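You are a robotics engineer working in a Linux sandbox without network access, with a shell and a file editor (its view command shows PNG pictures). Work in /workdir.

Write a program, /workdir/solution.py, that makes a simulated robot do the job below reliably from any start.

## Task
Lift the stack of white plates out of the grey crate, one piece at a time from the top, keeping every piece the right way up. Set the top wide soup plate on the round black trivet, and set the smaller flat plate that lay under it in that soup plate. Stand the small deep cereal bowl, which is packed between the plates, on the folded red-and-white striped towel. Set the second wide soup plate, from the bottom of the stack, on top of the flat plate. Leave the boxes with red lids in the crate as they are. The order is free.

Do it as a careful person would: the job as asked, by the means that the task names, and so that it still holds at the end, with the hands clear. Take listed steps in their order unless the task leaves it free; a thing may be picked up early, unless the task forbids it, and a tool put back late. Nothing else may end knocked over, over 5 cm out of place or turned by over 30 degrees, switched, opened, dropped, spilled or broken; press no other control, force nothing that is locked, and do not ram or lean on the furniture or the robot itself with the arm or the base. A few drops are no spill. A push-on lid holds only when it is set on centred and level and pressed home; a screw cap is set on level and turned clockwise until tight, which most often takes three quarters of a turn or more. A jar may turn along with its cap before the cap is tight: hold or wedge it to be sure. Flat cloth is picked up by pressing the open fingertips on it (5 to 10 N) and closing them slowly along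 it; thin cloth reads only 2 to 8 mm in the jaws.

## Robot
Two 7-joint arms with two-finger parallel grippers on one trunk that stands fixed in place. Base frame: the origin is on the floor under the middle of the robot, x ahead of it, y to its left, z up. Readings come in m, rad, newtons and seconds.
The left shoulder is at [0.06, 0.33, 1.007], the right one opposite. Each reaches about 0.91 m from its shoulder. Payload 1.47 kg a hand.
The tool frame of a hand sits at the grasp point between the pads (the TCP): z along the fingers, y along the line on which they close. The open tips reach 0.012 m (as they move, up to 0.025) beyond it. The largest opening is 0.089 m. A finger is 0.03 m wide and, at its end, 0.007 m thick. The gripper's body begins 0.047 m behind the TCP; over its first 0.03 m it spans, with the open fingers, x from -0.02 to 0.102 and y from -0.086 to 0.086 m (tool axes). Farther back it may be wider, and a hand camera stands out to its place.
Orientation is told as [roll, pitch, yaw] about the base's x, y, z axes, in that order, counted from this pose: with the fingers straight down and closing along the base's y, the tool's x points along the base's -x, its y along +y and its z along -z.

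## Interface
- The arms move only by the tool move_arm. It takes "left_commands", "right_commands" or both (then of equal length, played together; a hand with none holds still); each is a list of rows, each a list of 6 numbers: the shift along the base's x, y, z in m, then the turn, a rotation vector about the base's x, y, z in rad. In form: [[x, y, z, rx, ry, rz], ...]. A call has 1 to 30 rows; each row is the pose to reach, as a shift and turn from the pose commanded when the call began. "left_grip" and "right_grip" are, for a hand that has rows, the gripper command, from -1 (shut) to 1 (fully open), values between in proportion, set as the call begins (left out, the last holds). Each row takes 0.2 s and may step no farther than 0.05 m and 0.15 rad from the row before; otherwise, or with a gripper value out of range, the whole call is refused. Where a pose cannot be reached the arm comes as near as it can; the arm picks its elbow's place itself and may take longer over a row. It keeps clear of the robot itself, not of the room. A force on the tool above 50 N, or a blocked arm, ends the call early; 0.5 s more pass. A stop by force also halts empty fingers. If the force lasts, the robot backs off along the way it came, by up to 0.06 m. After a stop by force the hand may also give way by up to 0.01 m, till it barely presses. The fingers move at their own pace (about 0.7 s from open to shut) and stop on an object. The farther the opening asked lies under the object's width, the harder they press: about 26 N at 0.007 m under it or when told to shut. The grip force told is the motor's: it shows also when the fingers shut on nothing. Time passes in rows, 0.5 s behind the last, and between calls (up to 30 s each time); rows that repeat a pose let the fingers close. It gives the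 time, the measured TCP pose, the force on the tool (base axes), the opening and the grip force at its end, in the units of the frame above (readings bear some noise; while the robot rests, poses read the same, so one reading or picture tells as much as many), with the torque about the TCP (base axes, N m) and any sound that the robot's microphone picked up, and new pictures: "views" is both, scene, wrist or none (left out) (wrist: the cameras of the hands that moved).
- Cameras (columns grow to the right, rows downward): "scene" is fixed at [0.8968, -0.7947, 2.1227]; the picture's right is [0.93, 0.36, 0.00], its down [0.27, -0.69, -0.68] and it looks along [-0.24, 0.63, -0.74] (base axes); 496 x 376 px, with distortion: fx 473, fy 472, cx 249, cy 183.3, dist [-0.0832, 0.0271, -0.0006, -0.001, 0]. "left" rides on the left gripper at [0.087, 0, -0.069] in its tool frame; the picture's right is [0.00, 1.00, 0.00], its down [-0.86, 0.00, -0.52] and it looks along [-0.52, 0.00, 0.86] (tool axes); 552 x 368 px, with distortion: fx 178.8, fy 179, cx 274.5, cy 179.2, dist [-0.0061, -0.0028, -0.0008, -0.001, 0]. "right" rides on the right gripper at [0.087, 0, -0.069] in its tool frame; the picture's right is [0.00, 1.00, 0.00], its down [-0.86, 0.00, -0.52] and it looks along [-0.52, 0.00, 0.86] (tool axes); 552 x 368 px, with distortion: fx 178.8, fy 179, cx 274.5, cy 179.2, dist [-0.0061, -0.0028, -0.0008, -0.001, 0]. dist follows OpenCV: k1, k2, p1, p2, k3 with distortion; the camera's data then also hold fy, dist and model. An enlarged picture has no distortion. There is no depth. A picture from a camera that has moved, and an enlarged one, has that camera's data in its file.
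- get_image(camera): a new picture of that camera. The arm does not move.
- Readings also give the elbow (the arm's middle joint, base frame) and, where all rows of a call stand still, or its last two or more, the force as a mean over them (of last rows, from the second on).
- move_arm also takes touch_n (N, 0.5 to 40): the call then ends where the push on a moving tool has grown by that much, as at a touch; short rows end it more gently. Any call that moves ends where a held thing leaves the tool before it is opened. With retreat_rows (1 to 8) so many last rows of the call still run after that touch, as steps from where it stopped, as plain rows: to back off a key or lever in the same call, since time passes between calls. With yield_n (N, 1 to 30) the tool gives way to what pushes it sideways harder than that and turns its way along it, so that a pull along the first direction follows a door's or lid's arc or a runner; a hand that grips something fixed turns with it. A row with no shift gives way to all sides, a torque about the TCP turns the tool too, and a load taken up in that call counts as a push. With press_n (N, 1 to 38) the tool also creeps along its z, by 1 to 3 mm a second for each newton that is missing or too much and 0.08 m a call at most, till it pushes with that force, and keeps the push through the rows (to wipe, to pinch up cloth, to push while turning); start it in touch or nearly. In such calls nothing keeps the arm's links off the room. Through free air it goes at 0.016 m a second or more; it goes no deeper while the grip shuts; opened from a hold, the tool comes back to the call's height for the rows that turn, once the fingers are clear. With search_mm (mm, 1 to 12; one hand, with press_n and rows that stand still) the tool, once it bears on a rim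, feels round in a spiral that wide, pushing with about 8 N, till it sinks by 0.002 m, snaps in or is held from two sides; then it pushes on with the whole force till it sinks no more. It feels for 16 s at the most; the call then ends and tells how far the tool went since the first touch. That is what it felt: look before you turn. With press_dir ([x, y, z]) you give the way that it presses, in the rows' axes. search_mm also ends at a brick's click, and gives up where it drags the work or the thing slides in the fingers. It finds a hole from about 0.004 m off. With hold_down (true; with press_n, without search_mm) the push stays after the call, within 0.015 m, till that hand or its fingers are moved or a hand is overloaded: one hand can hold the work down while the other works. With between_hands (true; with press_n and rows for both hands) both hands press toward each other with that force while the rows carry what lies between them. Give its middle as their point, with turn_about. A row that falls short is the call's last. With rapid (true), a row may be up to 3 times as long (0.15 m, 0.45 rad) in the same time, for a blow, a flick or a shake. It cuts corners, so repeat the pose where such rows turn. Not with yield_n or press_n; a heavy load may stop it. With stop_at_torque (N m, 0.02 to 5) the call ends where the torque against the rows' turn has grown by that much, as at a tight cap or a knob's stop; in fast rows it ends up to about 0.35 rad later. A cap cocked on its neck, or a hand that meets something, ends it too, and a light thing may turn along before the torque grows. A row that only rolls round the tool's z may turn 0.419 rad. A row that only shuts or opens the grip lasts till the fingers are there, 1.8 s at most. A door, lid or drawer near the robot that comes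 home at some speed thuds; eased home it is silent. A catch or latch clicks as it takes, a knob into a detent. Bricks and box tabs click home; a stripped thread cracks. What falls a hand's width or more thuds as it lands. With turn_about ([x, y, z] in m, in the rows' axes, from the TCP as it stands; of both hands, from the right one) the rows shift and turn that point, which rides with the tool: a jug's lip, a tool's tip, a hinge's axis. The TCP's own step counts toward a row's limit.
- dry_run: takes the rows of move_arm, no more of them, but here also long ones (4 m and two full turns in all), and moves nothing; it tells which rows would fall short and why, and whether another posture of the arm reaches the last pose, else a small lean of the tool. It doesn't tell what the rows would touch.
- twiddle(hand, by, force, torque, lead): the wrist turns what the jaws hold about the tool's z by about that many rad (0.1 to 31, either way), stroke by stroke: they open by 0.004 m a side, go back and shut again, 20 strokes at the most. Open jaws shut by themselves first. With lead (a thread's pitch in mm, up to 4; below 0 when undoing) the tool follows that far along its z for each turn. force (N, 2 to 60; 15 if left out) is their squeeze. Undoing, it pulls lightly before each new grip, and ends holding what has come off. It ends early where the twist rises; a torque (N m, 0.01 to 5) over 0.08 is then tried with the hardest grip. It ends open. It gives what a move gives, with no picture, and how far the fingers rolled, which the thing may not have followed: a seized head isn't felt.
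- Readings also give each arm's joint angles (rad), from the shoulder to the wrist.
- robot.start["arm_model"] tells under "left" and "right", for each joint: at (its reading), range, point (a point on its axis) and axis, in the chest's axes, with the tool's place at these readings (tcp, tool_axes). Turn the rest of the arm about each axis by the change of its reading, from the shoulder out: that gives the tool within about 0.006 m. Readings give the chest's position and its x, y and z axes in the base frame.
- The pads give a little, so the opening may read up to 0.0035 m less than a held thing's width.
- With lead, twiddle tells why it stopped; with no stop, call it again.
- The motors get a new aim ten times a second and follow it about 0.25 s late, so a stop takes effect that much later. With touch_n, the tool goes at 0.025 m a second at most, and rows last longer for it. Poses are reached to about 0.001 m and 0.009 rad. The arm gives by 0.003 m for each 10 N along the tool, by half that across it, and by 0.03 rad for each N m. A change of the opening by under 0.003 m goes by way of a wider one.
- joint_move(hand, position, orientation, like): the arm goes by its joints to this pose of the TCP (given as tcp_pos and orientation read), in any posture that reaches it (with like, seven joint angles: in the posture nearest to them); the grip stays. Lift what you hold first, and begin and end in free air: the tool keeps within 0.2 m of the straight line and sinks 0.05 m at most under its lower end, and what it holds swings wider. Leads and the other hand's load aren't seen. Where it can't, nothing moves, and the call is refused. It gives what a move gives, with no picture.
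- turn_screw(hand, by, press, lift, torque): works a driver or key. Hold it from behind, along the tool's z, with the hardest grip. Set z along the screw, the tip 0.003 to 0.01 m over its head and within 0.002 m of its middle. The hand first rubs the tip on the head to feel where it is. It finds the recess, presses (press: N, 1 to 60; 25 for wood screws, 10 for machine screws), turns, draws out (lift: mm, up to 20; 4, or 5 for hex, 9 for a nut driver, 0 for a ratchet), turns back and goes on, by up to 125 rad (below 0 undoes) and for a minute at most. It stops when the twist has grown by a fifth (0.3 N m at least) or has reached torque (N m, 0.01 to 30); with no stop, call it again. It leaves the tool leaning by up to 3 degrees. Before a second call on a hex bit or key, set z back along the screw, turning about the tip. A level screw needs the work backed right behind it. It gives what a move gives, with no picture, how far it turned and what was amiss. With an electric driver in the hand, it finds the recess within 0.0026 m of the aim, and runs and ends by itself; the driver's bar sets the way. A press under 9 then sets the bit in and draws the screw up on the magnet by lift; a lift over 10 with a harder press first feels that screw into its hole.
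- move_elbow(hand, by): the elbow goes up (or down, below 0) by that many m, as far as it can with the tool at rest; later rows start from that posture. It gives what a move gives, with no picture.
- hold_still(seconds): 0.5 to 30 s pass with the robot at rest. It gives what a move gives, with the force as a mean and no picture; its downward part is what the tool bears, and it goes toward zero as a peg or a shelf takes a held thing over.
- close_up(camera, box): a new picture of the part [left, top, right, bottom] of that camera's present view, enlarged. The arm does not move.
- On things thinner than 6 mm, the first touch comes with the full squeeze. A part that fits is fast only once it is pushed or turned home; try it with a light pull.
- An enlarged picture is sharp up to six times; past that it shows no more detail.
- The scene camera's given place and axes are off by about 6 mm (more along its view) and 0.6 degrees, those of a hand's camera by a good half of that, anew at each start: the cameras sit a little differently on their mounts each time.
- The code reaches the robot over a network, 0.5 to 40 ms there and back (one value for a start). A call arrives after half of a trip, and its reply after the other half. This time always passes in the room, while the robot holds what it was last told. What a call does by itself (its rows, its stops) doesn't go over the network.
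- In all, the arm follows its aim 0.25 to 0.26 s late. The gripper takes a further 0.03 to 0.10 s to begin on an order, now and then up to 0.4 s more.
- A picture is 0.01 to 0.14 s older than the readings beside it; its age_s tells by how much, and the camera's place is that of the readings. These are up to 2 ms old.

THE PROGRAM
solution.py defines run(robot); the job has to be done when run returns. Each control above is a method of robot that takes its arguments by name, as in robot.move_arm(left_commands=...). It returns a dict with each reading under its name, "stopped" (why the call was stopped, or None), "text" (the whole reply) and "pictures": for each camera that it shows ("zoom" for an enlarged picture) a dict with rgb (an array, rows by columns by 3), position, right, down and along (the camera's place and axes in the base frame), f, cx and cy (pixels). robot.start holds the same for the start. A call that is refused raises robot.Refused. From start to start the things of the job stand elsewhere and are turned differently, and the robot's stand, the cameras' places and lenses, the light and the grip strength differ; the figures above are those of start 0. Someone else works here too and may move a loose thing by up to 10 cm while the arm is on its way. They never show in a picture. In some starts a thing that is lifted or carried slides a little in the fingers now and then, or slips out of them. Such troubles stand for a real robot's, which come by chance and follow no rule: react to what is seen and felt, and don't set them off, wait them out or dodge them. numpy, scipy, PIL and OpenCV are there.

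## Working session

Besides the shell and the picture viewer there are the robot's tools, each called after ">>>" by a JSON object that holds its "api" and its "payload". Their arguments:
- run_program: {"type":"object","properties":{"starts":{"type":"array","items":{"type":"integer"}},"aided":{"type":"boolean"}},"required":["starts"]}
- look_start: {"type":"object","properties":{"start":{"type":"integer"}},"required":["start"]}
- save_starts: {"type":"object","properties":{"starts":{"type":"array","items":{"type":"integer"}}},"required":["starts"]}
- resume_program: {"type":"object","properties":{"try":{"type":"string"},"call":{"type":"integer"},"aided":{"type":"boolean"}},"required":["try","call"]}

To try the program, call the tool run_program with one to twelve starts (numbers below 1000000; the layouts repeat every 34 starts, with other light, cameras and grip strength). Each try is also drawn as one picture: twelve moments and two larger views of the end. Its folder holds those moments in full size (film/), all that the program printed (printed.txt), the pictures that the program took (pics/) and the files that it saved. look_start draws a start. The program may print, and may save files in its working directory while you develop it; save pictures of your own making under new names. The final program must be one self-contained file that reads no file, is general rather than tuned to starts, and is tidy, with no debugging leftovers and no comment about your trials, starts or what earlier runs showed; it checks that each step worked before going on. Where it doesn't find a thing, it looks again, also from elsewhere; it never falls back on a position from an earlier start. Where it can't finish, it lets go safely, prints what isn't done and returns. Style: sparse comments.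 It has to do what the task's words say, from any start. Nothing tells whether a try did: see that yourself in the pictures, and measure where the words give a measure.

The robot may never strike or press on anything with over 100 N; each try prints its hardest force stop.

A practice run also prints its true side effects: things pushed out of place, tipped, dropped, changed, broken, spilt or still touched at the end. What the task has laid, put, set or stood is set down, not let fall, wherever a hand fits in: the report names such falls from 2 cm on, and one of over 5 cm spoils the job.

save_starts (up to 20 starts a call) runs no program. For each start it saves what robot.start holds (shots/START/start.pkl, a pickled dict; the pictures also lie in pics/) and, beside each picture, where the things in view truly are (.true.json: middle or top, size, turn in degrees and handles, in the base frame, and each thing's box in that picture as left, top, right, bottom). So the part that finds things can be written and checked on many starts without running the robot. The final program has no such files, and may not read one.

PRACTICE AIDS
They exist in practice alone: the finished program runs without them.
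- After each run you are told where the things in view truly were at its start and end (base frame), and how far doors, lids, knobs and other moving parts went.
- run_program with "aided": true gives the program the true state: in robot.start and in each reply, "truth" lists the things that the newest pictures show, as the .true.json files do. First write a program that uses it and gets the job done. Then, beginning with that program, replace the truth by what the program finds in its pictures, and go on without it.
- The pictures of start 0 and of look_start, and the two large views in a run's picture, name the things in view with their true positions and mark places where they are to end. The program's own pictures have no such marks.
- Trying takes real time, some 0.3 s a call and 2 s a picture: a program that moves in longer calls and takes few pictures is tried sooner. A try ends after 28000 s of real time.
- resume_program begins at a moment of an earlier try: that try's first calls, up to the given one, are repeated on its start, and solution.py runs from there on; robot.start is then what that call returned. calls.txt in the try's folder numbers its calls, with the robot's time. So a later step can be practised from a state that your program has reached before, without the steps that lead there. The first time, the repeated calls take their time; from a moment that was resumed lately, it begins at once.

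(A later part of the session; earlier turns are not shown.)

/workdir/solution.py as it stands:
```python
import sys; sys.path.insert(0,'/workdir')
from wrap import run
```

>>> {"api": "run_program", "payload": {"starts": [400,401,402,403,404,405,406,407,408,409], "aided": true}}

```text
start 400: the program ran to its end; ended at 468 s after 331 calls; force stops 0; side effects: none; picture: runs/045_start400/film.png
truly, at the start (base frame, m): striped soup bowl middle [0.709, -0.125, 1.188], turned 0.0 degrees; trivet middle [0.815, 0.246, 0.919], turned -175.0 degrees; side plate middle [0.7, -0.13, 1.168], turned 0.0 degrees; cereal bowl middle [0.7, -0.13, 1.129], turned 0.0 degrees; folded tea towel middle [0.553, 0.181, 0.918], turned 96.0 degrees; striped soup bowl middle [0.7, -0.13, 1.113], turned 0.0 degrees
truly, at the end (base frame, m): striped soup bowl middle [0.811, 0.239, 0.952], turned -53.0 degrees; trivet middle [0.816, 0.249, 0.919], turned -174.0 degrees; side plate middle [0.809, 0.236, 0.949], turned -65.0 degrees; cereal bowl middle [0.543, 0.213, 0.961], turned 19.0 degrees; folded tea towel middle [0.539, 0.21, 0.918], turned 101.0 degrees; striped soup bowl middle [0.807, 0.238, 0.969], turned -8.0 degrees; oblong box lid middle [0.7, -0.151, 1.08], turned 2.0 degrees
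truly, parts that move: top sink unit drawer slides from 0 (shut) to 475 (open) mm: 0 at the start, 0 to 0 on the way, 0 at the end; second sink unit drawer slides from 0 (shut) to 475 (open) mm: 0 at the start, 0 to 0 on the way, 0 at the end

start 401: the program ran to its end; ended at 329 s after 243 calls; force stops 0; side effects: none; picture: runs/045_start401/film.png
truly, at the start (base frame, m): striped soup bowl middle [0.809, -0.075, 1.188], turned 0.0 degrees; trivet middle [0.901, 0.234, 0.919], turned -96.0 degrees; side plate middle [0.8, -0.08, 1.168], turned 0.0 degrees; cereal bowl middle [0.8, -0.08, 1.129], turned 0.0 degrees; folded tea towel middle [0.667, 0.177, 0.918], turned -96.0 degrees; striped soup bowl middle [0.8, -0.08, 1.113], turned 0.0 degrees
truly, at the end (base frame, m): striped soup bowl middle [0.906, 0.232, 0.952], turned -26.0 degrees; trivet middle [0.901, 0.234, 0.919], turned -96.0 degrees; side plate middle [0.903, 0.234, 0.949], turned 15.0 degrees; cereal bowl middle [0.665, 0.174, 0.961], turned 2.0 degrees; folded tea towel middle [0.667, 0.177, 0.918], turned -96.0 degrees; striped soup bowl middle [0.905, 0.231, 0.969], turned 33.0 degrees
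truly, parts that move: top sink unit drawer slides from 0 (shut) to 475 (open) mm: 0 at the start, 0 to 0 on the way, 0 at the end; second sink unit drawer slides from 0 (shut) to 475 (open) mm: 0 at the start, 0 to 0 on the way, 0 at the end

start 402: the program ran to its end; ended at 344 s after 258 calls; force stops 0; side effects: soup bowl was dropped, not set down; striped soup bowl was let fall 17 cm into its place; picture: runs/045_start402/film.png
truly, at the start (base frame, m): striped soup bowl middle [0.759, -0.075, 1.188], turned 0.0 degrees; trivet middle [0.857, 0.246, 0.919], turned -52.0 degrees; side plate middle [0.75, -0.08, 1.168], turned 0.0 degrees; cereal bowl middle [0.75, -0.08, 1.129], turned 0.0 degrees; folded tea towel middle [0.61, 0.31, 0.918], turned 85.0 degrees; striped soup bowl middle [0.75, -0.08, 1.113], turned 0.0 degrees
truly, at the end (base frame, m): striped soup bowl middle [0.863, 0.243, 0.952], turned -24.0 degrees; trivet middle [0.857, 0.246, 0.919], turned -52.0 degrees; side plate middle [0.857, 0.246, 0.949], turned 15.0 degrees; cereal bowl middle [0.607, 0.31, 0.961], turned 9.0 degrees; folded tea towel middle [0.61, 0.31, 0.918], turned 85.0 degrees; striped soup bowl middle [0.864, 0.245, 0.969], turned 37.0 degrees
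truly, parts that move: top sink unit drawer slides from 0 (shut) to 475 (open) mm: 0 at the start, 0 to 0 on the way, 0 at the end; second sink unit drawer slides from 0 (shut) to 475 (open) mm: 0 at the start, 0 to 0 on the way, 0 at the end

start 403: the program ran to its end; ended at 350 s after 261 calls; force stops 0; side effects: soup bowl was dropped, not set down; striped soup bowl was let fall 14 cm into its place; picture: runs/045_start403/film.png
truly, at the start (base frame, m): striped soup bowl middle [0.709, -0.075, 1.188], turned 0.0 degrees; trivet middle [0.801, 0.221, 0.919], turned 62.0 degrees; side plate middle [0.7, -0.08, 1.168], turned 0.0 degrees; cereal bowl middle [0.7, -0.08, 1.129], turned 0.0 degrees; folded tea towel middle [0.554, 0.285, 0.918], turned -93.0 degrees; striped soup bowl middle [0.7, -0.08, 1.113], turned 0.0 degrees
truly, at the end (base frame, m): striped soup bowl middle [0.801, 0.221, 0.952], turned -25.0 degrees; trivet middle [0.801, 0.221, 0.919], turned 62.0 degrees; side plate middle [0.802, 0.222, 0.949], turned 13.0 degrees; cereal bowl middle [0.557, 0.285, 0.961], turned 35.0 degrees; folded tea towel middle [0.554, 0.285, 0.918], turned -93.0 degrees; striped soup bowl middle [0.801, 0.223, 0.969], turned 35.0 degrees
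truly, parts that move: top sink unit drawer slides from 0 (shut) to 475 (open) mm: 0 at the start, 0 to 0 on the way, 0 at the end; second sink unit drawer slides from 0 (shut) to 475 (open) mm: 0 at the start, 0 to 0 on the way, 0 at the end; tap spout turns from 0 (shut) to 60 (open) degrees: 0 at the start, 0 to 0 on the way, 0 at the end

start 404: the program ran to its end; ended at 328 s after 245 calls; force stops 0; side effects: none; picture: runs/045_start404/film.png
truly, at the start (base frame, m): striped soup bowl middle [0.759, -0.175, 1.188], turned 0.0 degrees; trivet middle [0.874, 0.092, 0.919], turned 10.0 degrees; side plate middle [0.75, -0.18, 1.168], turned 0.0 degrees; cereal bowl middle [0.75, -0.18, 1.129], turned 0.0 degrees; folded tea towel middle [0.625, 0.17, 0.918], turned 174.0 degrees; striped soup bowl middle [0.75, -0.18, 1.113], turned 0.0 degrees
truly, at the end (base frame, m): striped soup bowl middle [0.871, 0.105, 0.952], turned -29.0 degrees; trivet middle [0.874, 0.092, 0.919], turned 10.0 degrees; side plate middle [0.87, 0.107, 0.949], turned 8.0 degrees; cereal bowl middle [0.623, 0.172, 0.961], turned 32.0 degrees; folded tea towel middle [0.625, 0.17, 0.918], turned 174.0 degrees; striped soup bowl middle [0.869, 0.107, 0.969], turned 35.0 degrees
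truly, parts that move: top sink unit drawer slides from 0 (shut) to 475 (open) mm: 0 at the start, 0 to 0 on the way, 0 at the end; second sink unit drawer slides from 0 (shut) to 475 (open) mm: 0 at the start, 0 to 0 on the way, 0 at the end

start 405: the program ran to its end; ended at 206 s after 142 calls; force stops 0; side effects: side plate tipped; picture: runs/045_start405/film.png
truly, at the start (base frame, m): striped soup bowl middle [0.709, -0.175, 1.188], turned 0.0 degrees; trivet middle [0.814, 0.188, 0.919], turned -75.0 degrees; side plate middle [0.7, -0.18, 1.168], turned 0.0 degrees; cereal bowl middle [0.7, -0.18, 1.129], turned 0.0 degrees; folded tea towel middle [0.563, 0.1, 0.918], turned -79.0 degrees; striped soup bowl middle [0.7, -0.18, 1.113], turned 0.0 degrees
truly, at the end (base frame, m): striped soup bowl middle [0.818, 0.202, 0.959], turned -33.0 degrees; side plate middle [0.697, 0.224, 0.931], turned 2.0 degrees; cereal bowl middle [0.697, -0.111, 1.119], turned -6.0 degrees; folded tea towel middle [0.547, 0.081, 0.918], turned -76.0 degrees; striped soup bowl middle [0.699, -0.138, 1.112], turned 0.0 degrees; oblong box lid middle [0.699, -0.162, 1.086], turned 1.0 degrees; food box middle [0.699, -0.172, 1.059], turned 1.0 degrees
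truly, parts that move: top sink unit drawer slides from 0 (shut) to 475 (open) mm: 0 at the start, 0 to 0 on the way, 0 at the end; second sink unit drawer slides from 0 (shut) to 475 (open) mm: 0 at the start, 0 to 0 on the way, 0 at the end

start 406: the program ran to its end; ended at 383 s after 283 calls; force stops 0; side effects: none; picture: runs/045_start406/film.png
truly, at the start (base frame, m): striped soup bowl middle [0.809, -0.175, 1.188], turned 0.0 degrees; trivet middle [0.903, 0.153, 0.919], turned 66.0 degrees; side plate middle [0.8, -0.18, 1.168], turned 0.0 degrees; cereal bowl middle [0.8, -0.18, 1.129], turned 0.0 degrees; folded tea towel middle [0.665, 0.15, 0.918], turned 0.0 degrees; striped soup bowl middle [0.8, -0.18, 1.113], turned 0.0 degrees
truly, at the end (base frame, m): striped soup bowl middle [0.907, 0.148, 0.952], turned -6.0 degrees; trivet middle [0.903, 0.153, 0.919], turned 66.0 degrees; side plate middle [0.906, 0.151, 0.949], turned 10.0 degrees; cereal bowl middle [0.667, 0.152, 0.961], turned 33.0 degrees; folded tea towel middle [0.665, 0.15, 0.918], turned 0.0 degrees; striped soup bowl middle [0.906, 0.148, 0.969], turned -4.0 degrees
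truly, parts that move: top sink unit drawer slides from 0 (shut) to 475 (open) mm: 0 at the start, 0 to 0 on the way, 0 at the end; second sink unit drawer slides from 0 (shut) to 475 (open) mm: 0 at the start, 0 to 0 on the way, 0 at the end

start 407: the program ran to its end; ended at 347 s after 259 calls; force stops 0; side effects: none; picture: runs/045_start407/film.png
truly, at the start (base frame, m): striped soup bowl middle [0.759, -0.175, 1.188], turned 0.0 degrees; trivet middle [0.849, 0.203, 0.919], turned 178.0 degrees; side plate middle [0.75, -0.18, 1.168], turned 0.0 degrees; cereal bowl middle [0.75, -0.18, 1.129], turned 0.0 degrees; folded tea towel middle [0.614, 0.114, 0.918], turned -64.0 degrees; striped soup bowl middle [0.75, -0.18, 1.113], turned 0.0 degrees
truly, at the end (base frame, m): striped soup bowl middle [0.852, 0.187, 0.952], turned -23.0 degrees; trivet middle [0.849, 0.203, 0.919], turned 178.0 degrees; side plate middle [0.852, 0.193, 0.949], turned 13.0 degrees; cereal bowl middle [0.615, 0.113, 0.961], turned 32.0 degrees; folded tea towel middle [0.614, 0.114, 0.918], turned -64.0 degrees; striped soup bowl middle [0.853, 0.189, 0.969], turned 13.0 degrees
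truly, parts that move: top sink unit drawer slides from 0 (shut) to 475 (open) mm: 0 at the start, 0 to 0 on the way, 0 at the end; second sink unit drawer slides from 0 (shut) to 475 (open) mm: 0 at the start, 0 to 0 on the way, 0 at the end

start 408: the program ran to its end; ended at 370 s after 272 calls; force stops 0; side effects: soup bowl was dropped, not set down; striped soup bowl was let fall 15 cm into its place; picture: runs/045_start408/film.png
truly, at the start (base frame, m): striped soup bowl middle [0.759, -0.125, 1.188], turned 0.0 degrees; trivet middle [0.862, 0.148, 0.919], turned 14.0 degrees; side plate middle [0.75, -0.13, 1.168], turned 0.0 degrees; cereal bowl middle [0.75, -0.13, 1.129], turned 0.0 degrees; folded tea towel middle [0.619, 0.24, 0.918], turned -15.0 degrees; striped soup bowl middle [0.75, -0.13, 1.113], turned 0.0 degrees
truly, at the end (base frame, m): striped soup bowl middle [0.865, 0.151, 0.952], turned -27.0 degrees; trivet middle [0.862, 0.148, 0.919], turned 14.0 degrees; side plate middle [0.863, 0.154, 0.949], turned 10.0 degrees; cereal bowl middle [0.624, 0.241, 0.961], turned 19.0 degrees; folded tea towel middle [0.619, 0.24, 0.918], turned -15.0 degrees; striped soup bowl middle [0.864, 0.151, 0.969], turned 32.0 degrees
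truly, parts that move: top sink unit drawer slides from 0 (shut) to 475 (open) mm: 0 at the start, 0 to 0 on the way, 0 at the end; second sink unit drawer slides from 0 (shut) to 475 (open) mm: 0 at the start, 0 to 0 on the way, 0 at the end

start 409: the program ran to its end; ended at 291 s after 220 calls; force stops 0; side effects: none; picture: runs/045_start409/film.png
truly, at the start (base frame, m): striped soup bowl middle [0.709, -0.075, 1.188], turned 0.0 degrees; trivet middle [0.836, 0.253, 0.919], turned -86.0 degrees; side plate middle [0.7, -0.08, 1.168], turned 0.0 degrees; cereal bowl middle [0.7, -0.08, 1.129], turned 0.0 degrees; folded tea towel middle [0.555, 0.272, 0.918], turned -76.0 degrees; striped soup bowl middle [0.7, -0.08, 1.113], turned 0.0 degrees
truly, at the end (base frame, m): striped soup bowl middle [0.844, 0.25, 0.952], turned -21.0 degrees; trivet middle [0.836, 0.253, 0.919], turned -86.0 degrees; side plate middle [0.842, 0.252, 0.949], turned 17.0 degrees; cereal bowl middle [0.556, 0.269, 0.961], turned 23.0 degrees; folded tea towel middle [0.555, 0.272, 0.918], turned -76.0 degrees; striped soup bowl middle [0.852, 0.246, 0.969], turned 44.0 degrees
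truly, parts that move: tap spout turns from 0 (shut) to 60 (open) degrees: 0 at the start, 0 to 0 on the way, 0 at the end; top sink unit drawer slides from 0 (shut) to 475 (open) mm: 0 at the start, 0 to 0 on the way, 0 at the end; second sink unit drawer slides from 0 (shut) to 475 (open) mm: 0 at the start, 0 to 0 on the way, 0 at the end
```

```bash
cd /workdir; cp /tmp/job_v9.py solution.py; rm fault.json; python3 summ.py 045; grep -A75 FAULT runs/045_start402/trace.txt | cut -c1-190 | grep -v "best_fit None"
```

```text
045_start400 top 11/t0 flat  4/t1 last  4/t1 bowl  5/t0 | 41-41 33-29 33-33-33-33 34-34-34-34 32-32-32-32v13 41-41 39-39-35-35 | Trying the top soup plate again: it slipped out of the fingers. Trying the top soup plate again: it slid in the fingers. Trying the second soup plate again: it slipped out of the fingers. pop moved ['folded tea towel'] 
045_start401 top  5/t0 flat  4/t2 last  1/t2 bowl  4/t0 | 41-41-41-41 38-38-44-44 37-37-37-37 41-41 38-38-38-38 | Trying the second soup plate again: it slipped out of the fingers. 
045_start402 top  7/t0 flat  7/t3 last  2/t3 bowl  3/t0 | 50-50-40-40 38-38-38-38 32-32-32-32 41-41 40-40-40-40 | Trying the second soup plate again: it slipped out of the fingers. pop, pop snap, snap 
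045_start403 top  0/t0 flat  1/t0 last  2/t0 bowl  3/t0 | 41-41-41-41 38-38-38-43 32-39-28-28 41-41-41 36-36-36-36 | Trying the second soup plate again: it slipped out of the fingers. 
045_start404 top 13/t0 flat  2/t1 last  3/t1 bowl  3/t0 | 41-41-41-36 39-39-39-43 32-32-32-32 41-41-41 41-41-41-41 | Trying the second soup plate again: it slipped out of the fingers. pop snap 
045_start405 top 12/t8 flat 123/t174 last 360/t20 bowl 244/t20 | 41-41 41-41-41-41       | Trying the top soup plate again: it slipped out of the fingers. Trying the top soup plate again: the left arm was stopped: stopped in row 1 (left hand): the held thing left the tool; the commanded pose is now the measured one. Trying the top soup plate again: it is not where it was. Trying the top soup plate again: it is not where it was. Trying the top soup plate again: it is not where it was. Trying the top soup plate again: it is not where it was. Trying the top soup plate again: it is not where it was. Trying the top soup plate again: it is not where it was. Stopped: the top soup plate could not be brought to its place. Not in place: the top soup plate, the flat plate, the cereal bowl, the second soup plate pop snap pop snap, thud moved ['folded tea towel'] 
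045_start406 top  6/t0 flat  3/t2 last  1/t2 bowl  3/t0 | 41-41-41-41 40-40-44-44 32-32-32-32 29 41-41 39-39-39-39 | Trying the second soup plate again: it slid in the fingers. Trying the second soup plate again: it slipped out of the fingers. 
045_start407 top 16/t0 flat  6/t2 last  2/t2 bowl  1/t0 | 41-41-36-36 37-37-37-37 38-38-38-38 41-41 39-39-39-39 | Trying the second soup plate again: it slipped out of the fingers. 
045_start408 top  4/t0 flat  4/t2 last  1/t2 bowl  5/t0 | 41-45-40-40 38-38-38-38 32v31 37-37-37-37 41-41-37 36-36-36-36 | Trying the cereal bowl again: it slid in the fingers. Trying the second soup plate again: it slipped out of the fingers. pop snap 
045_start409 top  9/t0 flat  3/t1 last  9/t1 bowl  3/t0 | 41-41-41-41 38-38-43-43 37-37-37-37 41-41-41-41 | 
FAULT
192 256 l carry [0.7742, 0.3208, 1.2366] F [-0.8, -0.8, 0.0] T0.03 w 0.0 q [-0.2  0.6  0.6  1.2] 
Trying the second soup plate again: it slipped out of the fingers.
193 257 l rise<withdraw [0.7453, 0.3228, 1.2551] F [-0.1, -0.2, -0.8] T0.10 w 0.0 q [-0.2  0.4  0.6  1.2] 
194 259 l withdraw [0.7431, 0.1981, 1.3068] F [-0.7, 0.3, -0.5] T0.02 w 0.0 q [0.1 0.2 0.3 0.7] 
195 262 l joint_move [0.4549, 0.2374, 1.3161] F [0.3, 0.4, -0.6] T0.04 w 0.0 q [ 0.4 -0.9 -0.   0.4] 
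       side pla [0.858, 0.246, 0.949] t3 | striped  [0.853, 0.251, 0.97] t3 | striped  [0.863, 0.243, 0.952] t0
   ~ best_fit [0.8548, 0.2515, 0.9906] t2 [0.737] r0.127
   ~ plan_hold az 138 skew 0
199 277 l joint_move [0.7402, 0.2, 1.3003] F [-1.1, 0.3, -0.2] T0.02 w 0.0889 q [0.2 0.2 0.3 0.6] 
200 279 l grasp<pick [0.7158, 0.374, 1.23] F [0.8, 0.0, -0.5] T0.09 w 0.0889 q [-0.2  0.3  0.9  1.2] 
201 281 l grasp<pick [0.7228, 0.3739, 1.083] F [-0.8, -0.4, -0.3] T0.04 w 0.0224 q [-0.2  0.3  1.   0.9] 
   ~ best_fit [0.8548, 0.252, 0.9923] t3 [0.964] r0.127
203 283 l grasp<pick [0.7398, 0.353, 1.0293] F [-0.6, -0.3, 0.9] T0.03 w 0.0224 q [-0.2  0.4  1.1  0.8] 
   ~ best_fit [0.8549, 0.252, 0.9925] t3 [0.891] r0.127
205 285 l grasp<pick [0.7475, 0.3464, 1.0215] F [-0.7, 0.4, 0.0] T0.04 w 0.0224 q [-0.2  0.4  1.1  0.8] 
206 287 l grasp<pick [0.7655, 0.3333, 1.0044] F [-0.5, 0.0, 2.0] T0.06 w 0.0224 q [-0.2  0.5  1.1  0.8] 
207 288 l grasp<pick [0.7618, 0.3353, 1.0007] F [1.5, -0.7, 1.2] T0.05 w 0.0109 q [-0.2  0.5  1.1  0.7] 
208 290 l grip<grasp [0.7616, 0.3352, 1.0002] F [-0.5, 1.0, -1.4] T0.29 w 0.0041 q [-0.2  0.5  1.1  0.8] 
   ~ grasp bite 0.0253
209 291 l draw_out<pick [0.762, 0.3349, 1.0082] F [-0.9, 0.5, -4.3] T0.53 w 0.0046 q [-0.1  0.4  1.   0.8] 
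210 292 l draw_out<pick [0.749, 0.3449, 1.0078] F [0.6, -1.0, -4.8] T0.53 w 0.0046 q [-0.2  0.4  1.1  0.8] 
211 294 l draw_out<pick [0.7492, 0.3453, 1.0074] F [0.3, -0.6, -1.9] T0.45 w 0.0046 q [-0.2  0.4  1.1  0.8] {'stopped in row 3 (left hand)': 'the force on the tool changed by as much as was 
212 295 l grip<let_go [0.749, 0.3462, 1.0075] F [-0.7, 1.4, 0.4] T0.04 w 0.0128 q [-0.2  0.4  1.1  0.8] 
213 296 l let_go<draw_out [0.7498, 0.3442, 1.0101] F [-0.2, 1.2, -0.1] T0.02 w 0.0208 q [-0.2  0.4  1.1  0.8] 
214 297 l let_go<draw_out [0.7236, 0.3679, 1.0383] F [0.6, -0.2, -0.9] T0.04 w 0.0208 q [-0.2  0.3  1.1  0.8] 
215 299 l grasp<pick [0.7092, 0.3832, 1.2283] F [0.7, -0.7, 0.3] T0.05 w 0.0208 q [-0.2  0.3  0.8  1.2] 
216 300 l grasp<pick [0.7119, 0.383, 1.0916] F [-0.9, -0.7, -0.3] T0.02 w 0.0221 q [-0.2  0.3  1.   0.9] 
       striped  [0.841, 0.261, 0.973] t5
   ~ best_fit [0.8437, 0.2611, 0.9955] t5 [0.876] r0.127
218 302 l grasp<pick [0.7288, 0.3613, 1.0383] F [-0.6, -0.3, 0.3] T0.05 w 0.0221 q [-0.2  0.3  1.   0.8] 
   ~ best_fit [0.8437, 0.2609, 0.9956] t6 [0.951] r0.127
220 304 l grasp<pick [0.7372, 0.355, 1.0307] F [-0.1, -0.4, 0.1] T0.05 w 0.0221 q [-0.2  0.4  1.   0.8] 
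221 307 l grasp<pick [0.7603, 0.3346, 1.0047] F [0.6, 0.5, -0.1] T0.02 w 0.0221 q [-0.1  0.4  1.   0.8] 
222 308 l grasp<pick [0.7578, 0.3363, 0.9999] F [0.0, -0.7, 0.2] T0.03 w 0.0109 q [-0.2  0.4  1.   0.8] 
223 310 l grip<grasp [0.7577, 0.3359, 0.9996] F [0.2, 0.1, -0.7] T0.32 w 0.004 q [-0.1  0.4  1.   0.8] 
   ~ grasp bite 0.0395
224 312 l lift [0.76, 0.3366, 1.0354] F [-0.4, -0.5, -4.9] T0.53 w 0.004 q [-0.1  0.4  0.9  0.8] 
       striped  [0.844, 0.261, 1.009] t6
   ~ measure bite 0.0395 droop 0.000
227 315 l lift [0.7567, 0.3381, 1.1761] F [0.0, 0.6, -4.9] T0.54 w 0.004 q [-0.2  0.4  0.8  1.1] 
       striped  [0.841, 0.262, 1.149] t5
   ~ measure bite 0.0395 droop 0.000
230 317 l cross_stack<carry [0.777, 0.3205, 1.1759] F [0.3, 0.6, -5.4] T0.61 w 0.004 q [-0.1  0.5  0.8  1.1] 
231 318 l carry [0.7774, 0.3215, 1.1758] F [0.4, -0.3, -6.0] T0.60 w 0.004 q [-0.1  0.5  0.8  1.1] 
       striped  [0.861, 0.245, 1.149] t6
   ~ measure bite 0.0395 droop 0.000
   ~ best_fit [0.8633, 0.2445, 0.9746] t0 [0.893] r0.127
235 320 l carry [0.7797, 0.3187, 1.1097] F [0.5, -0.3, -5.7] T0.61 w 0.004 q [-0.1  0.5  0.8  0.9] 
       striped  [0.864, 0.243, 1.082] t6
   ~ measure bite 0.0395 droop 0.000
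   ~ best_fit [0.8633, 0.2445, 0.9743] t0 [0.85] r0.127
239 323 l carry [0.7778, 0.321, 1.0279] F [0.4, 0.4, -4.9] T0.55 w 0.004 q [-0.1  0.5  0.9  0.8] 
240 324 l set_down [0.7789, 0.321, 1.0203] F [-0.2, 0.2, -4.0] T0.59 w 0.004 q [-0.1  0.5  0.9  0.8] 
241 327 l set_down [0.7799, 0.3215, 0.996] F [0.3, 0.2, -3.6] T0.38 w 0.004 q [-0.2  0.5  1.   0.7] {'stopped in row 10 (left hand)': 'the force on the tool changed by as much as was asked; 
242 328 l let_in [0.7816, 0.3194, 0.9993] F [0.0, 0.5, -1.2] T0.05 w 0.0125 q [-0.1  0.5  1.   0.7] 
243 330 l let_in [0.7719, 0.3282, 1.0049] F [-0.1, -0.6, -0.5] T0.05 w 0.0164 q [-0.1  0.5  0.9  0.8] 
244 332 l let_in [0.7576, 0.3389, 1.0198] F [0.2, -0.1, -0.4] T0.03 w 0.0164 q [-0.1  0.5  0.7  0.9] 
245 334 l let_in [0.7444, 0.3514, 1.0422] F [-0.1, -0.6, -1.6] T0.02 w 0.0164 q [-0.1  0.4  0.7  0.9] 
246 336 l rise<withdraw [0.6995, 0.3489, 1.259] F [0.3, 0.5, 1.0] T0.06 w 0.0164 q [-0.2  0.4  0.6  1.4] 
247 338 l withdraw [0.74, 0.2027, 1.3005] F [-0.1, 0.3, 0.0] T0.05 w 0.0164 q [0.2 0.2 0.3 0.6] 
248 341 l joint_move [0.4554, 0.2374, 1.3151] F [-0.7, -0.2, 0.3] T0.05 w 0.0164 q [ 0.4 -0.9 -0.   0.4] 
       side pla [0.857, 0.246, 0.949] t3 | striped  [0.864, 0.245, 0.969] t3
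   ~ best_fit [0.8695, 0.2434, 0.9863] t2 [0.779] r0.127
   ~ best_fit [0.6064, 0.3099, 0.9964] t1 [0.893] r0.073
```

```bash
cd /workdir; sed -n 22,62p runs/045_start405/trace.txt | cut -c1-230 | grep -v "best_fit None"
```

```text
21 44 l grasp<pick [0.6069, -0.139, 1.2074] F [-0.8, 0.5, 0.5] T0.04 w 0.0216 q [ 0.6  0.3 -0.7  0.7] 
22 44 l grasp<pick [0.6021, -0.1389, 1.2035] F [0.2, 0.4, -0.1] T0.04 w 0.0101 q [ 0.6  0.3 -0.7  0.7] {'heard': 'pop'}
23 46 l grip<grasp [0.6025, -0.139, 1.2029] F [0.3, 0.4, -0.1] T0.21 w 0.0057 q [ 0.6  0.3 -0.7  0.7] {'heard': 'snap'}
   ~ grasp bite 0.0410
24 48 l lift [0.6019, -0.1389, 1.2383] F [-0.1, -0.2, -5.3] T0.60 w 0.0057 q [ 0.6  0.3 -0.7  0.8] 
       oblong b [0.7, -0.18, 1.08] t0 | side pla [0.7, -0.18, 1.167] t0 | striped  [0.709, -0.177, 1.222] t1
       striped  [0.709, -0.177, 1.223] t1
   ~ measure bite 0.0410 droop 0.002
27 50 l lift [0.6026, -0.1379, 1.2519] F [-1.0, -0.1, -5.1] T0.58 w 0.0057 q [ 0.6  0.3 -0.7  0.8] 
       striped  [0.711, -0.176, 1.238] t0
   ~ measure bite 0.0410 droop 0.000
30 53 l cross_stack<carry [0.6091, -0.1154, 1.2514] F [0.1, 1.0, -5.6] T0.58 w 0.0057 q [ 0.6  0.3 -0.6  0.7] 
31 54 l cross_stack<carry [0.6219, -0.0855, 1.2535] F [-0.8, -0.2, -4.9] T0.57 w 0.0057 q [ 0.5  0.2 -0.5  0.7] 
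32 55 l cross_stack<carry [0.627, -0.0567, 1.2538] F [2.0, 0.5, -0.5] T0.07 w 0.0 q [ 0.4  0.2 -0.4  0.6] {'heard': 'pop'}
Trying the top soup plate again: it slipped out of the fingers.
33 56 l rise<withdraw [0.627, -0.0565, 1.2567] F [0.4, -0.4, 0.5] T0.05 w 0.0 q [ 0.4  0.2 -0.4  0.6] {'heard': 'snap, thud', 'stopped in row 1 (left hand)': 'the held thing left the tool; the commanded pose is now the measured o'
Trying the top soup plate again: the left arm was stopped: stopped in row 1 (left hand): the held thing left the tool; the commanded pose is now the measured one.
34 57 l rise<withdraw [0.6257, -0.0565, 1.2601] F [0.5, 0.7, 0.2] T0.01 w 0.0 q [ 0.4  0.2 -0.4  0.6] 
35 59 l withdraw [0.7409, 0.1981, 1.3002] F [0.1, 0.0, 0.3] T0.06 w 0.0 q [0.  0.2 0.2 0.6] 
36 62 l joint_move [0.4549, 0.2374, 1.3148] F [0.9, -0.8, 1.1] T0.05 w 0.0 q [ 0.4 -0.9 -0.   0.4] 
       cereal b [0.697, -0.111, 1.119] t20 | oblong b [0.699, -0.162, 1.086] t20 | side pla [0.72, 0.215, 0.958] t157 | striped  [0.699, -0.138, 1.112] t20 | striped  [0.861, 0.12, 0.952] t0 | trivet [0.814, 0.189, 0.919] t0
   ~ best_fit [0.8601, 0.1216, 0.9789] t1 [0.708] r0.127
   ~ plan_hold az 185 skew 0
40 73 l joint_move [0.7408, 0.2, 1.2998] F [-0.3, -0.1, -0.9] T0.04 w 0.0889 q [0.2 0.2 0.3 0.6] 
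41 74 l grasp<pick [0.675, 0.1058, 1.2293] F [0.0, -0.8, 0.4] T0.04 w 0.0889 q [ 0.5  0.1 -0.7  0.7] 
42 76 l grasp<pick [0.6767, 0.1017, 1.0708] F [-0.4, -0.1, -1.0] T0.01 w 0.0215 q [ 0.5  0.2 -1.1  0.4] 
       dish soa [1.012, 0.18, 1.022] t0
   ~ best_fit [0.8622, 0.1195, 0.9732] t1 [0.58] r0.127
44 78 l grasp<pick [0.7111, 0.1071, 1.0013] F [-1.0, -0.2, 1.5] T0.06 w 0.0215 q [ 0.7  0.4 -1.1  0.3] 
       side pla [0.721, 0.215, 0.958] t157
   ~ best_fit [0.8686, 0.1131, 0.973] t1 [0.512] r0.127
46 80 l grasp<pick [0.726, 0.0997, 0.9935] F [1.2, -0.7, -2.4] T0.10 w 0.0218 q [ 0.7  0.4 -1.1  0.3] 
47 82 l grasp<pick [0.7568, 0.104, 0.9699] F [0.8, 0.4, 0.5] T0.05 w 0.0217 q [ 0.6  0.5 -1.1  0.2] 
48 83 l grasp<pick [0.7571, 0.1028, 0.9661] F [-1.9, 0.9, 1.0] T0.16 w 0.0113 q [ 0.6  0.5 -1.1  0.2] 
49 84 l grip<grasp [0.7567, 0.1021, 0.9648] F [-1.8, 0.3, -0.1] T0.37 w 0.0054 q [ 0.6  0.5 -1.1  0.2] 
   ~ grasp bite 0.0410
50 86 l lift [0.7583, 0.102, 0.9999] F [0.3, -0.3, -6.1] T0.59 w 0.0054 q [ 0.6  0.5 -1.   0.3] 
```

```bash
cd /workdir; for s in 400 401 402 403 404 406 407 408; do echo $s $(grep -A9 FAULT runs/045_start$s/trace.txt | grep "^       " | head -1 | cut -c1-230); done; sed -n 26,46p runs/045_start400/trace.txt | cut -c1-210 | grep -v "best_fit None"; grep -m1 -B7 -A1 "left the tool" runs/028_start9/trace.txt | cut -c1-210;  grep -m1 -B7 -A1 "left the tool" runs/018_start6/trace.txt | cut -c1-210
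```

```text
400 side pla [0.817, 0.237, 0.949] t1 | striped [0.808, 0.231, 0.969] t1 | striped [0.818, 0.24, 0.952] t0
401 side pla [0.903, 0.233, 0.949] t1 | striped [0.885, 0.249, 0.972] t4
402 side pla [0.858, 0.246, 0.949] t3 | striped [0.853, 0.251, 0.97] t3 | striped [0.863, 0.243, 0.952] t0
403 side pla [0.805, 0.219, 0.949] t0 | striped [0.801, 0.223, 0.969] t0 | striped [0.805, 0.219, 0.952] t0
404 side pla [0.87, 0.107, 0.949] t1 | striped [0.846, 0.132, 0.975] t7 | striped [0.871, 0.105, 0.952] t0
406 side pla [0.905, 0.152, 0.949] t1 | striped [0.893, 0.122, 0.973] t4
407 side pla [0.852, 0.192, 0.949] t2 | striped [0.839, 0.153, 0.975] t7 | striped [0.852, 0.187, 0.952] t0
408 side pla [0.863, 0.154, 0.949] t1 | striped [0.853, 0.173, 0.972] t4 | striped [0.865, 0.151, 0.952] t0
24 52 l lift [0.5983, -0.0987, 1.236] F [0.6, 0.0, -4.1] T0.59 w 0.0039 q [ 0.5  0.2 -0.7  0.8] 
       oblong b [0.7, -0.13, 1.08] t0 | side pla [0.7, -0.13, 1.167] t0 | striped  [0.707, -0.129, 1.222] t2
   ~ measure bite 0.0410 droop 0.002
27 53 l lift [0.5994, -0.0981, 1.2482] F [1.0, -0.6, -5.5] T0.59 w 0.0039 q [ 0.5  0.2 -0.7  0.8] 
       striped  [0.709, -0.129, 1.235] t1
       striped  [0.709, -0.128, 1.234] t1
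   ~ measure bite 0.0410 droop 0.002
30 55 l cross_stack<carry [0.6066, -0.0723, 1.2486] F [-0.5, 0.3, -4.0] T0.63 w 0.0039 q [ 0.5  0.2 -0.6  0.7] 
31 56 l cross_stack<carry [0.6136, -0.0451, 1.2488] F [-0.5, -0.6, -5.2] T0.56 w 0.0039 q [ 0.4  0.1 -0.5  0.6] 
32 58 l cross_stack<carry [0.6257, -0.0167, 1.2495] F [-0.2, -0.8, -5.8] T0.60 w 0.0039 q [ 0.4  0.1 -0.4  0.6] 
33 59 l cross_stack<carry [0.6336, 0.0129, 1.2529] F [0.9, -0.7, -1.3] T0.09 w 0.0049 q [ 0.3  0.  -0.3  0.5] {'heard': 'pop'}
34 60 l cross_stack<carry [0.638, 0.0315, 1.2523] F [0.0, 1.0, -0.1] T0.09 w 0.0 q [ 0.3  0.  -0.2  0.5] {'stopped in row 2 (left hand)': 'the held thing left the tool; the commanded pose is now the measured o'
Trying the top soup plate again: it slipped out of the fingers.
35 61 l rise<withdraw [0.6379, 0.0309, 1.2584] F [-0.3, -0.2, -0.4] T0.05 w 0.0 q [ 0.3  0.  -0.2  0.5] 
36 63 l withdraw [0.7393, 0.1994, 1.3011] F [0.1, 0.4, 0.1] T0.03 w 0.0 q [0.1 0.2 0.2 0.6] 
37 66 l joint_move [0.4546, 0.2371, 1.3149] F [0.1, -0.7, -0.7] T0.04 w 0.0 q [ 0.4 -0.9 -0.   0.4] 
       cereal b [0.693, -0.063, 1.116] t16 | folded t [0.538, 0.21, 0.917] t1 | side pla [0.629, 0.128, 0.93] t12 | striped  [0.701, -0.088, 1.107] t16 | striped  [0.856, 0.141, 0.946] t15 | trivet [0.816, 0.24
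       striped  [0.76, -0.126, 1.225] t0
   ~ best_fit [0.763, -0.1249, 1.2458] t0 [0.795 0.399] r0.127
   ~ measure bite 0.0359 droop 0.000
27 54 l lift [0.649, -0.0988, 1.2526] F [-0.2, 0.8, -5.6] T0.58 w 0.0038 q [ 0.7  0.4 -0.6  0.8] 
       striped  [0.76, -0.127, 1.238] t1
   ~ best_fit [0.7636, -0.1257, 1.2587] t1 [0.772 0.389] r0.127
   ~ measure bite 0.0359 droop 0.000
30 57 l carry [0.7017, 0.0519, 1.2565] F [0.8, 2.5, 0.5] T0.23 w 0.0 q [ 0.3  0.2 -0.2  0.5] {'heard': 'pop, pop', 'stopped in row 8 (left hand)': 'the held thing left the tool; the commanded pose is now the me
Trying the top soup plate again: it slipped out of the fingers.
   ~ best_fit [0.795, -0.1314, 1.1689] t1 [0.731 0.627] r0.127
   ~ measure bite 0.0410 droop 0.001
153 217 l lift [0.6822, 0.0045, 1.2552] F [0.1, -0.2, -4.4] T0.57 w 0.0054 q [0.2 0.5 0.5 1.1] 
       striped  [0.731, -0.097, 1.228] t7
       striped  [0.732, -0.097, 1.228] t7
   ~ best_fit [0.728, -0.1002, 1.2507] t7 [0.748 0.416] r0.127
   ~ measure bite 0.0410 droop 0.003
156 221 l carry [0.7628, 0.2438, 1.2655] F [0.2, 0.5, -0.4] T0.01 w 0.0 q [-0.1  0.5  0.5  1.1] {'stopped in row 11 (left hand)': 'the held thing left the tool; the commanded pose is now the measured o'}
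Trying the second soup plate again: it slipped out of the fingers.
```

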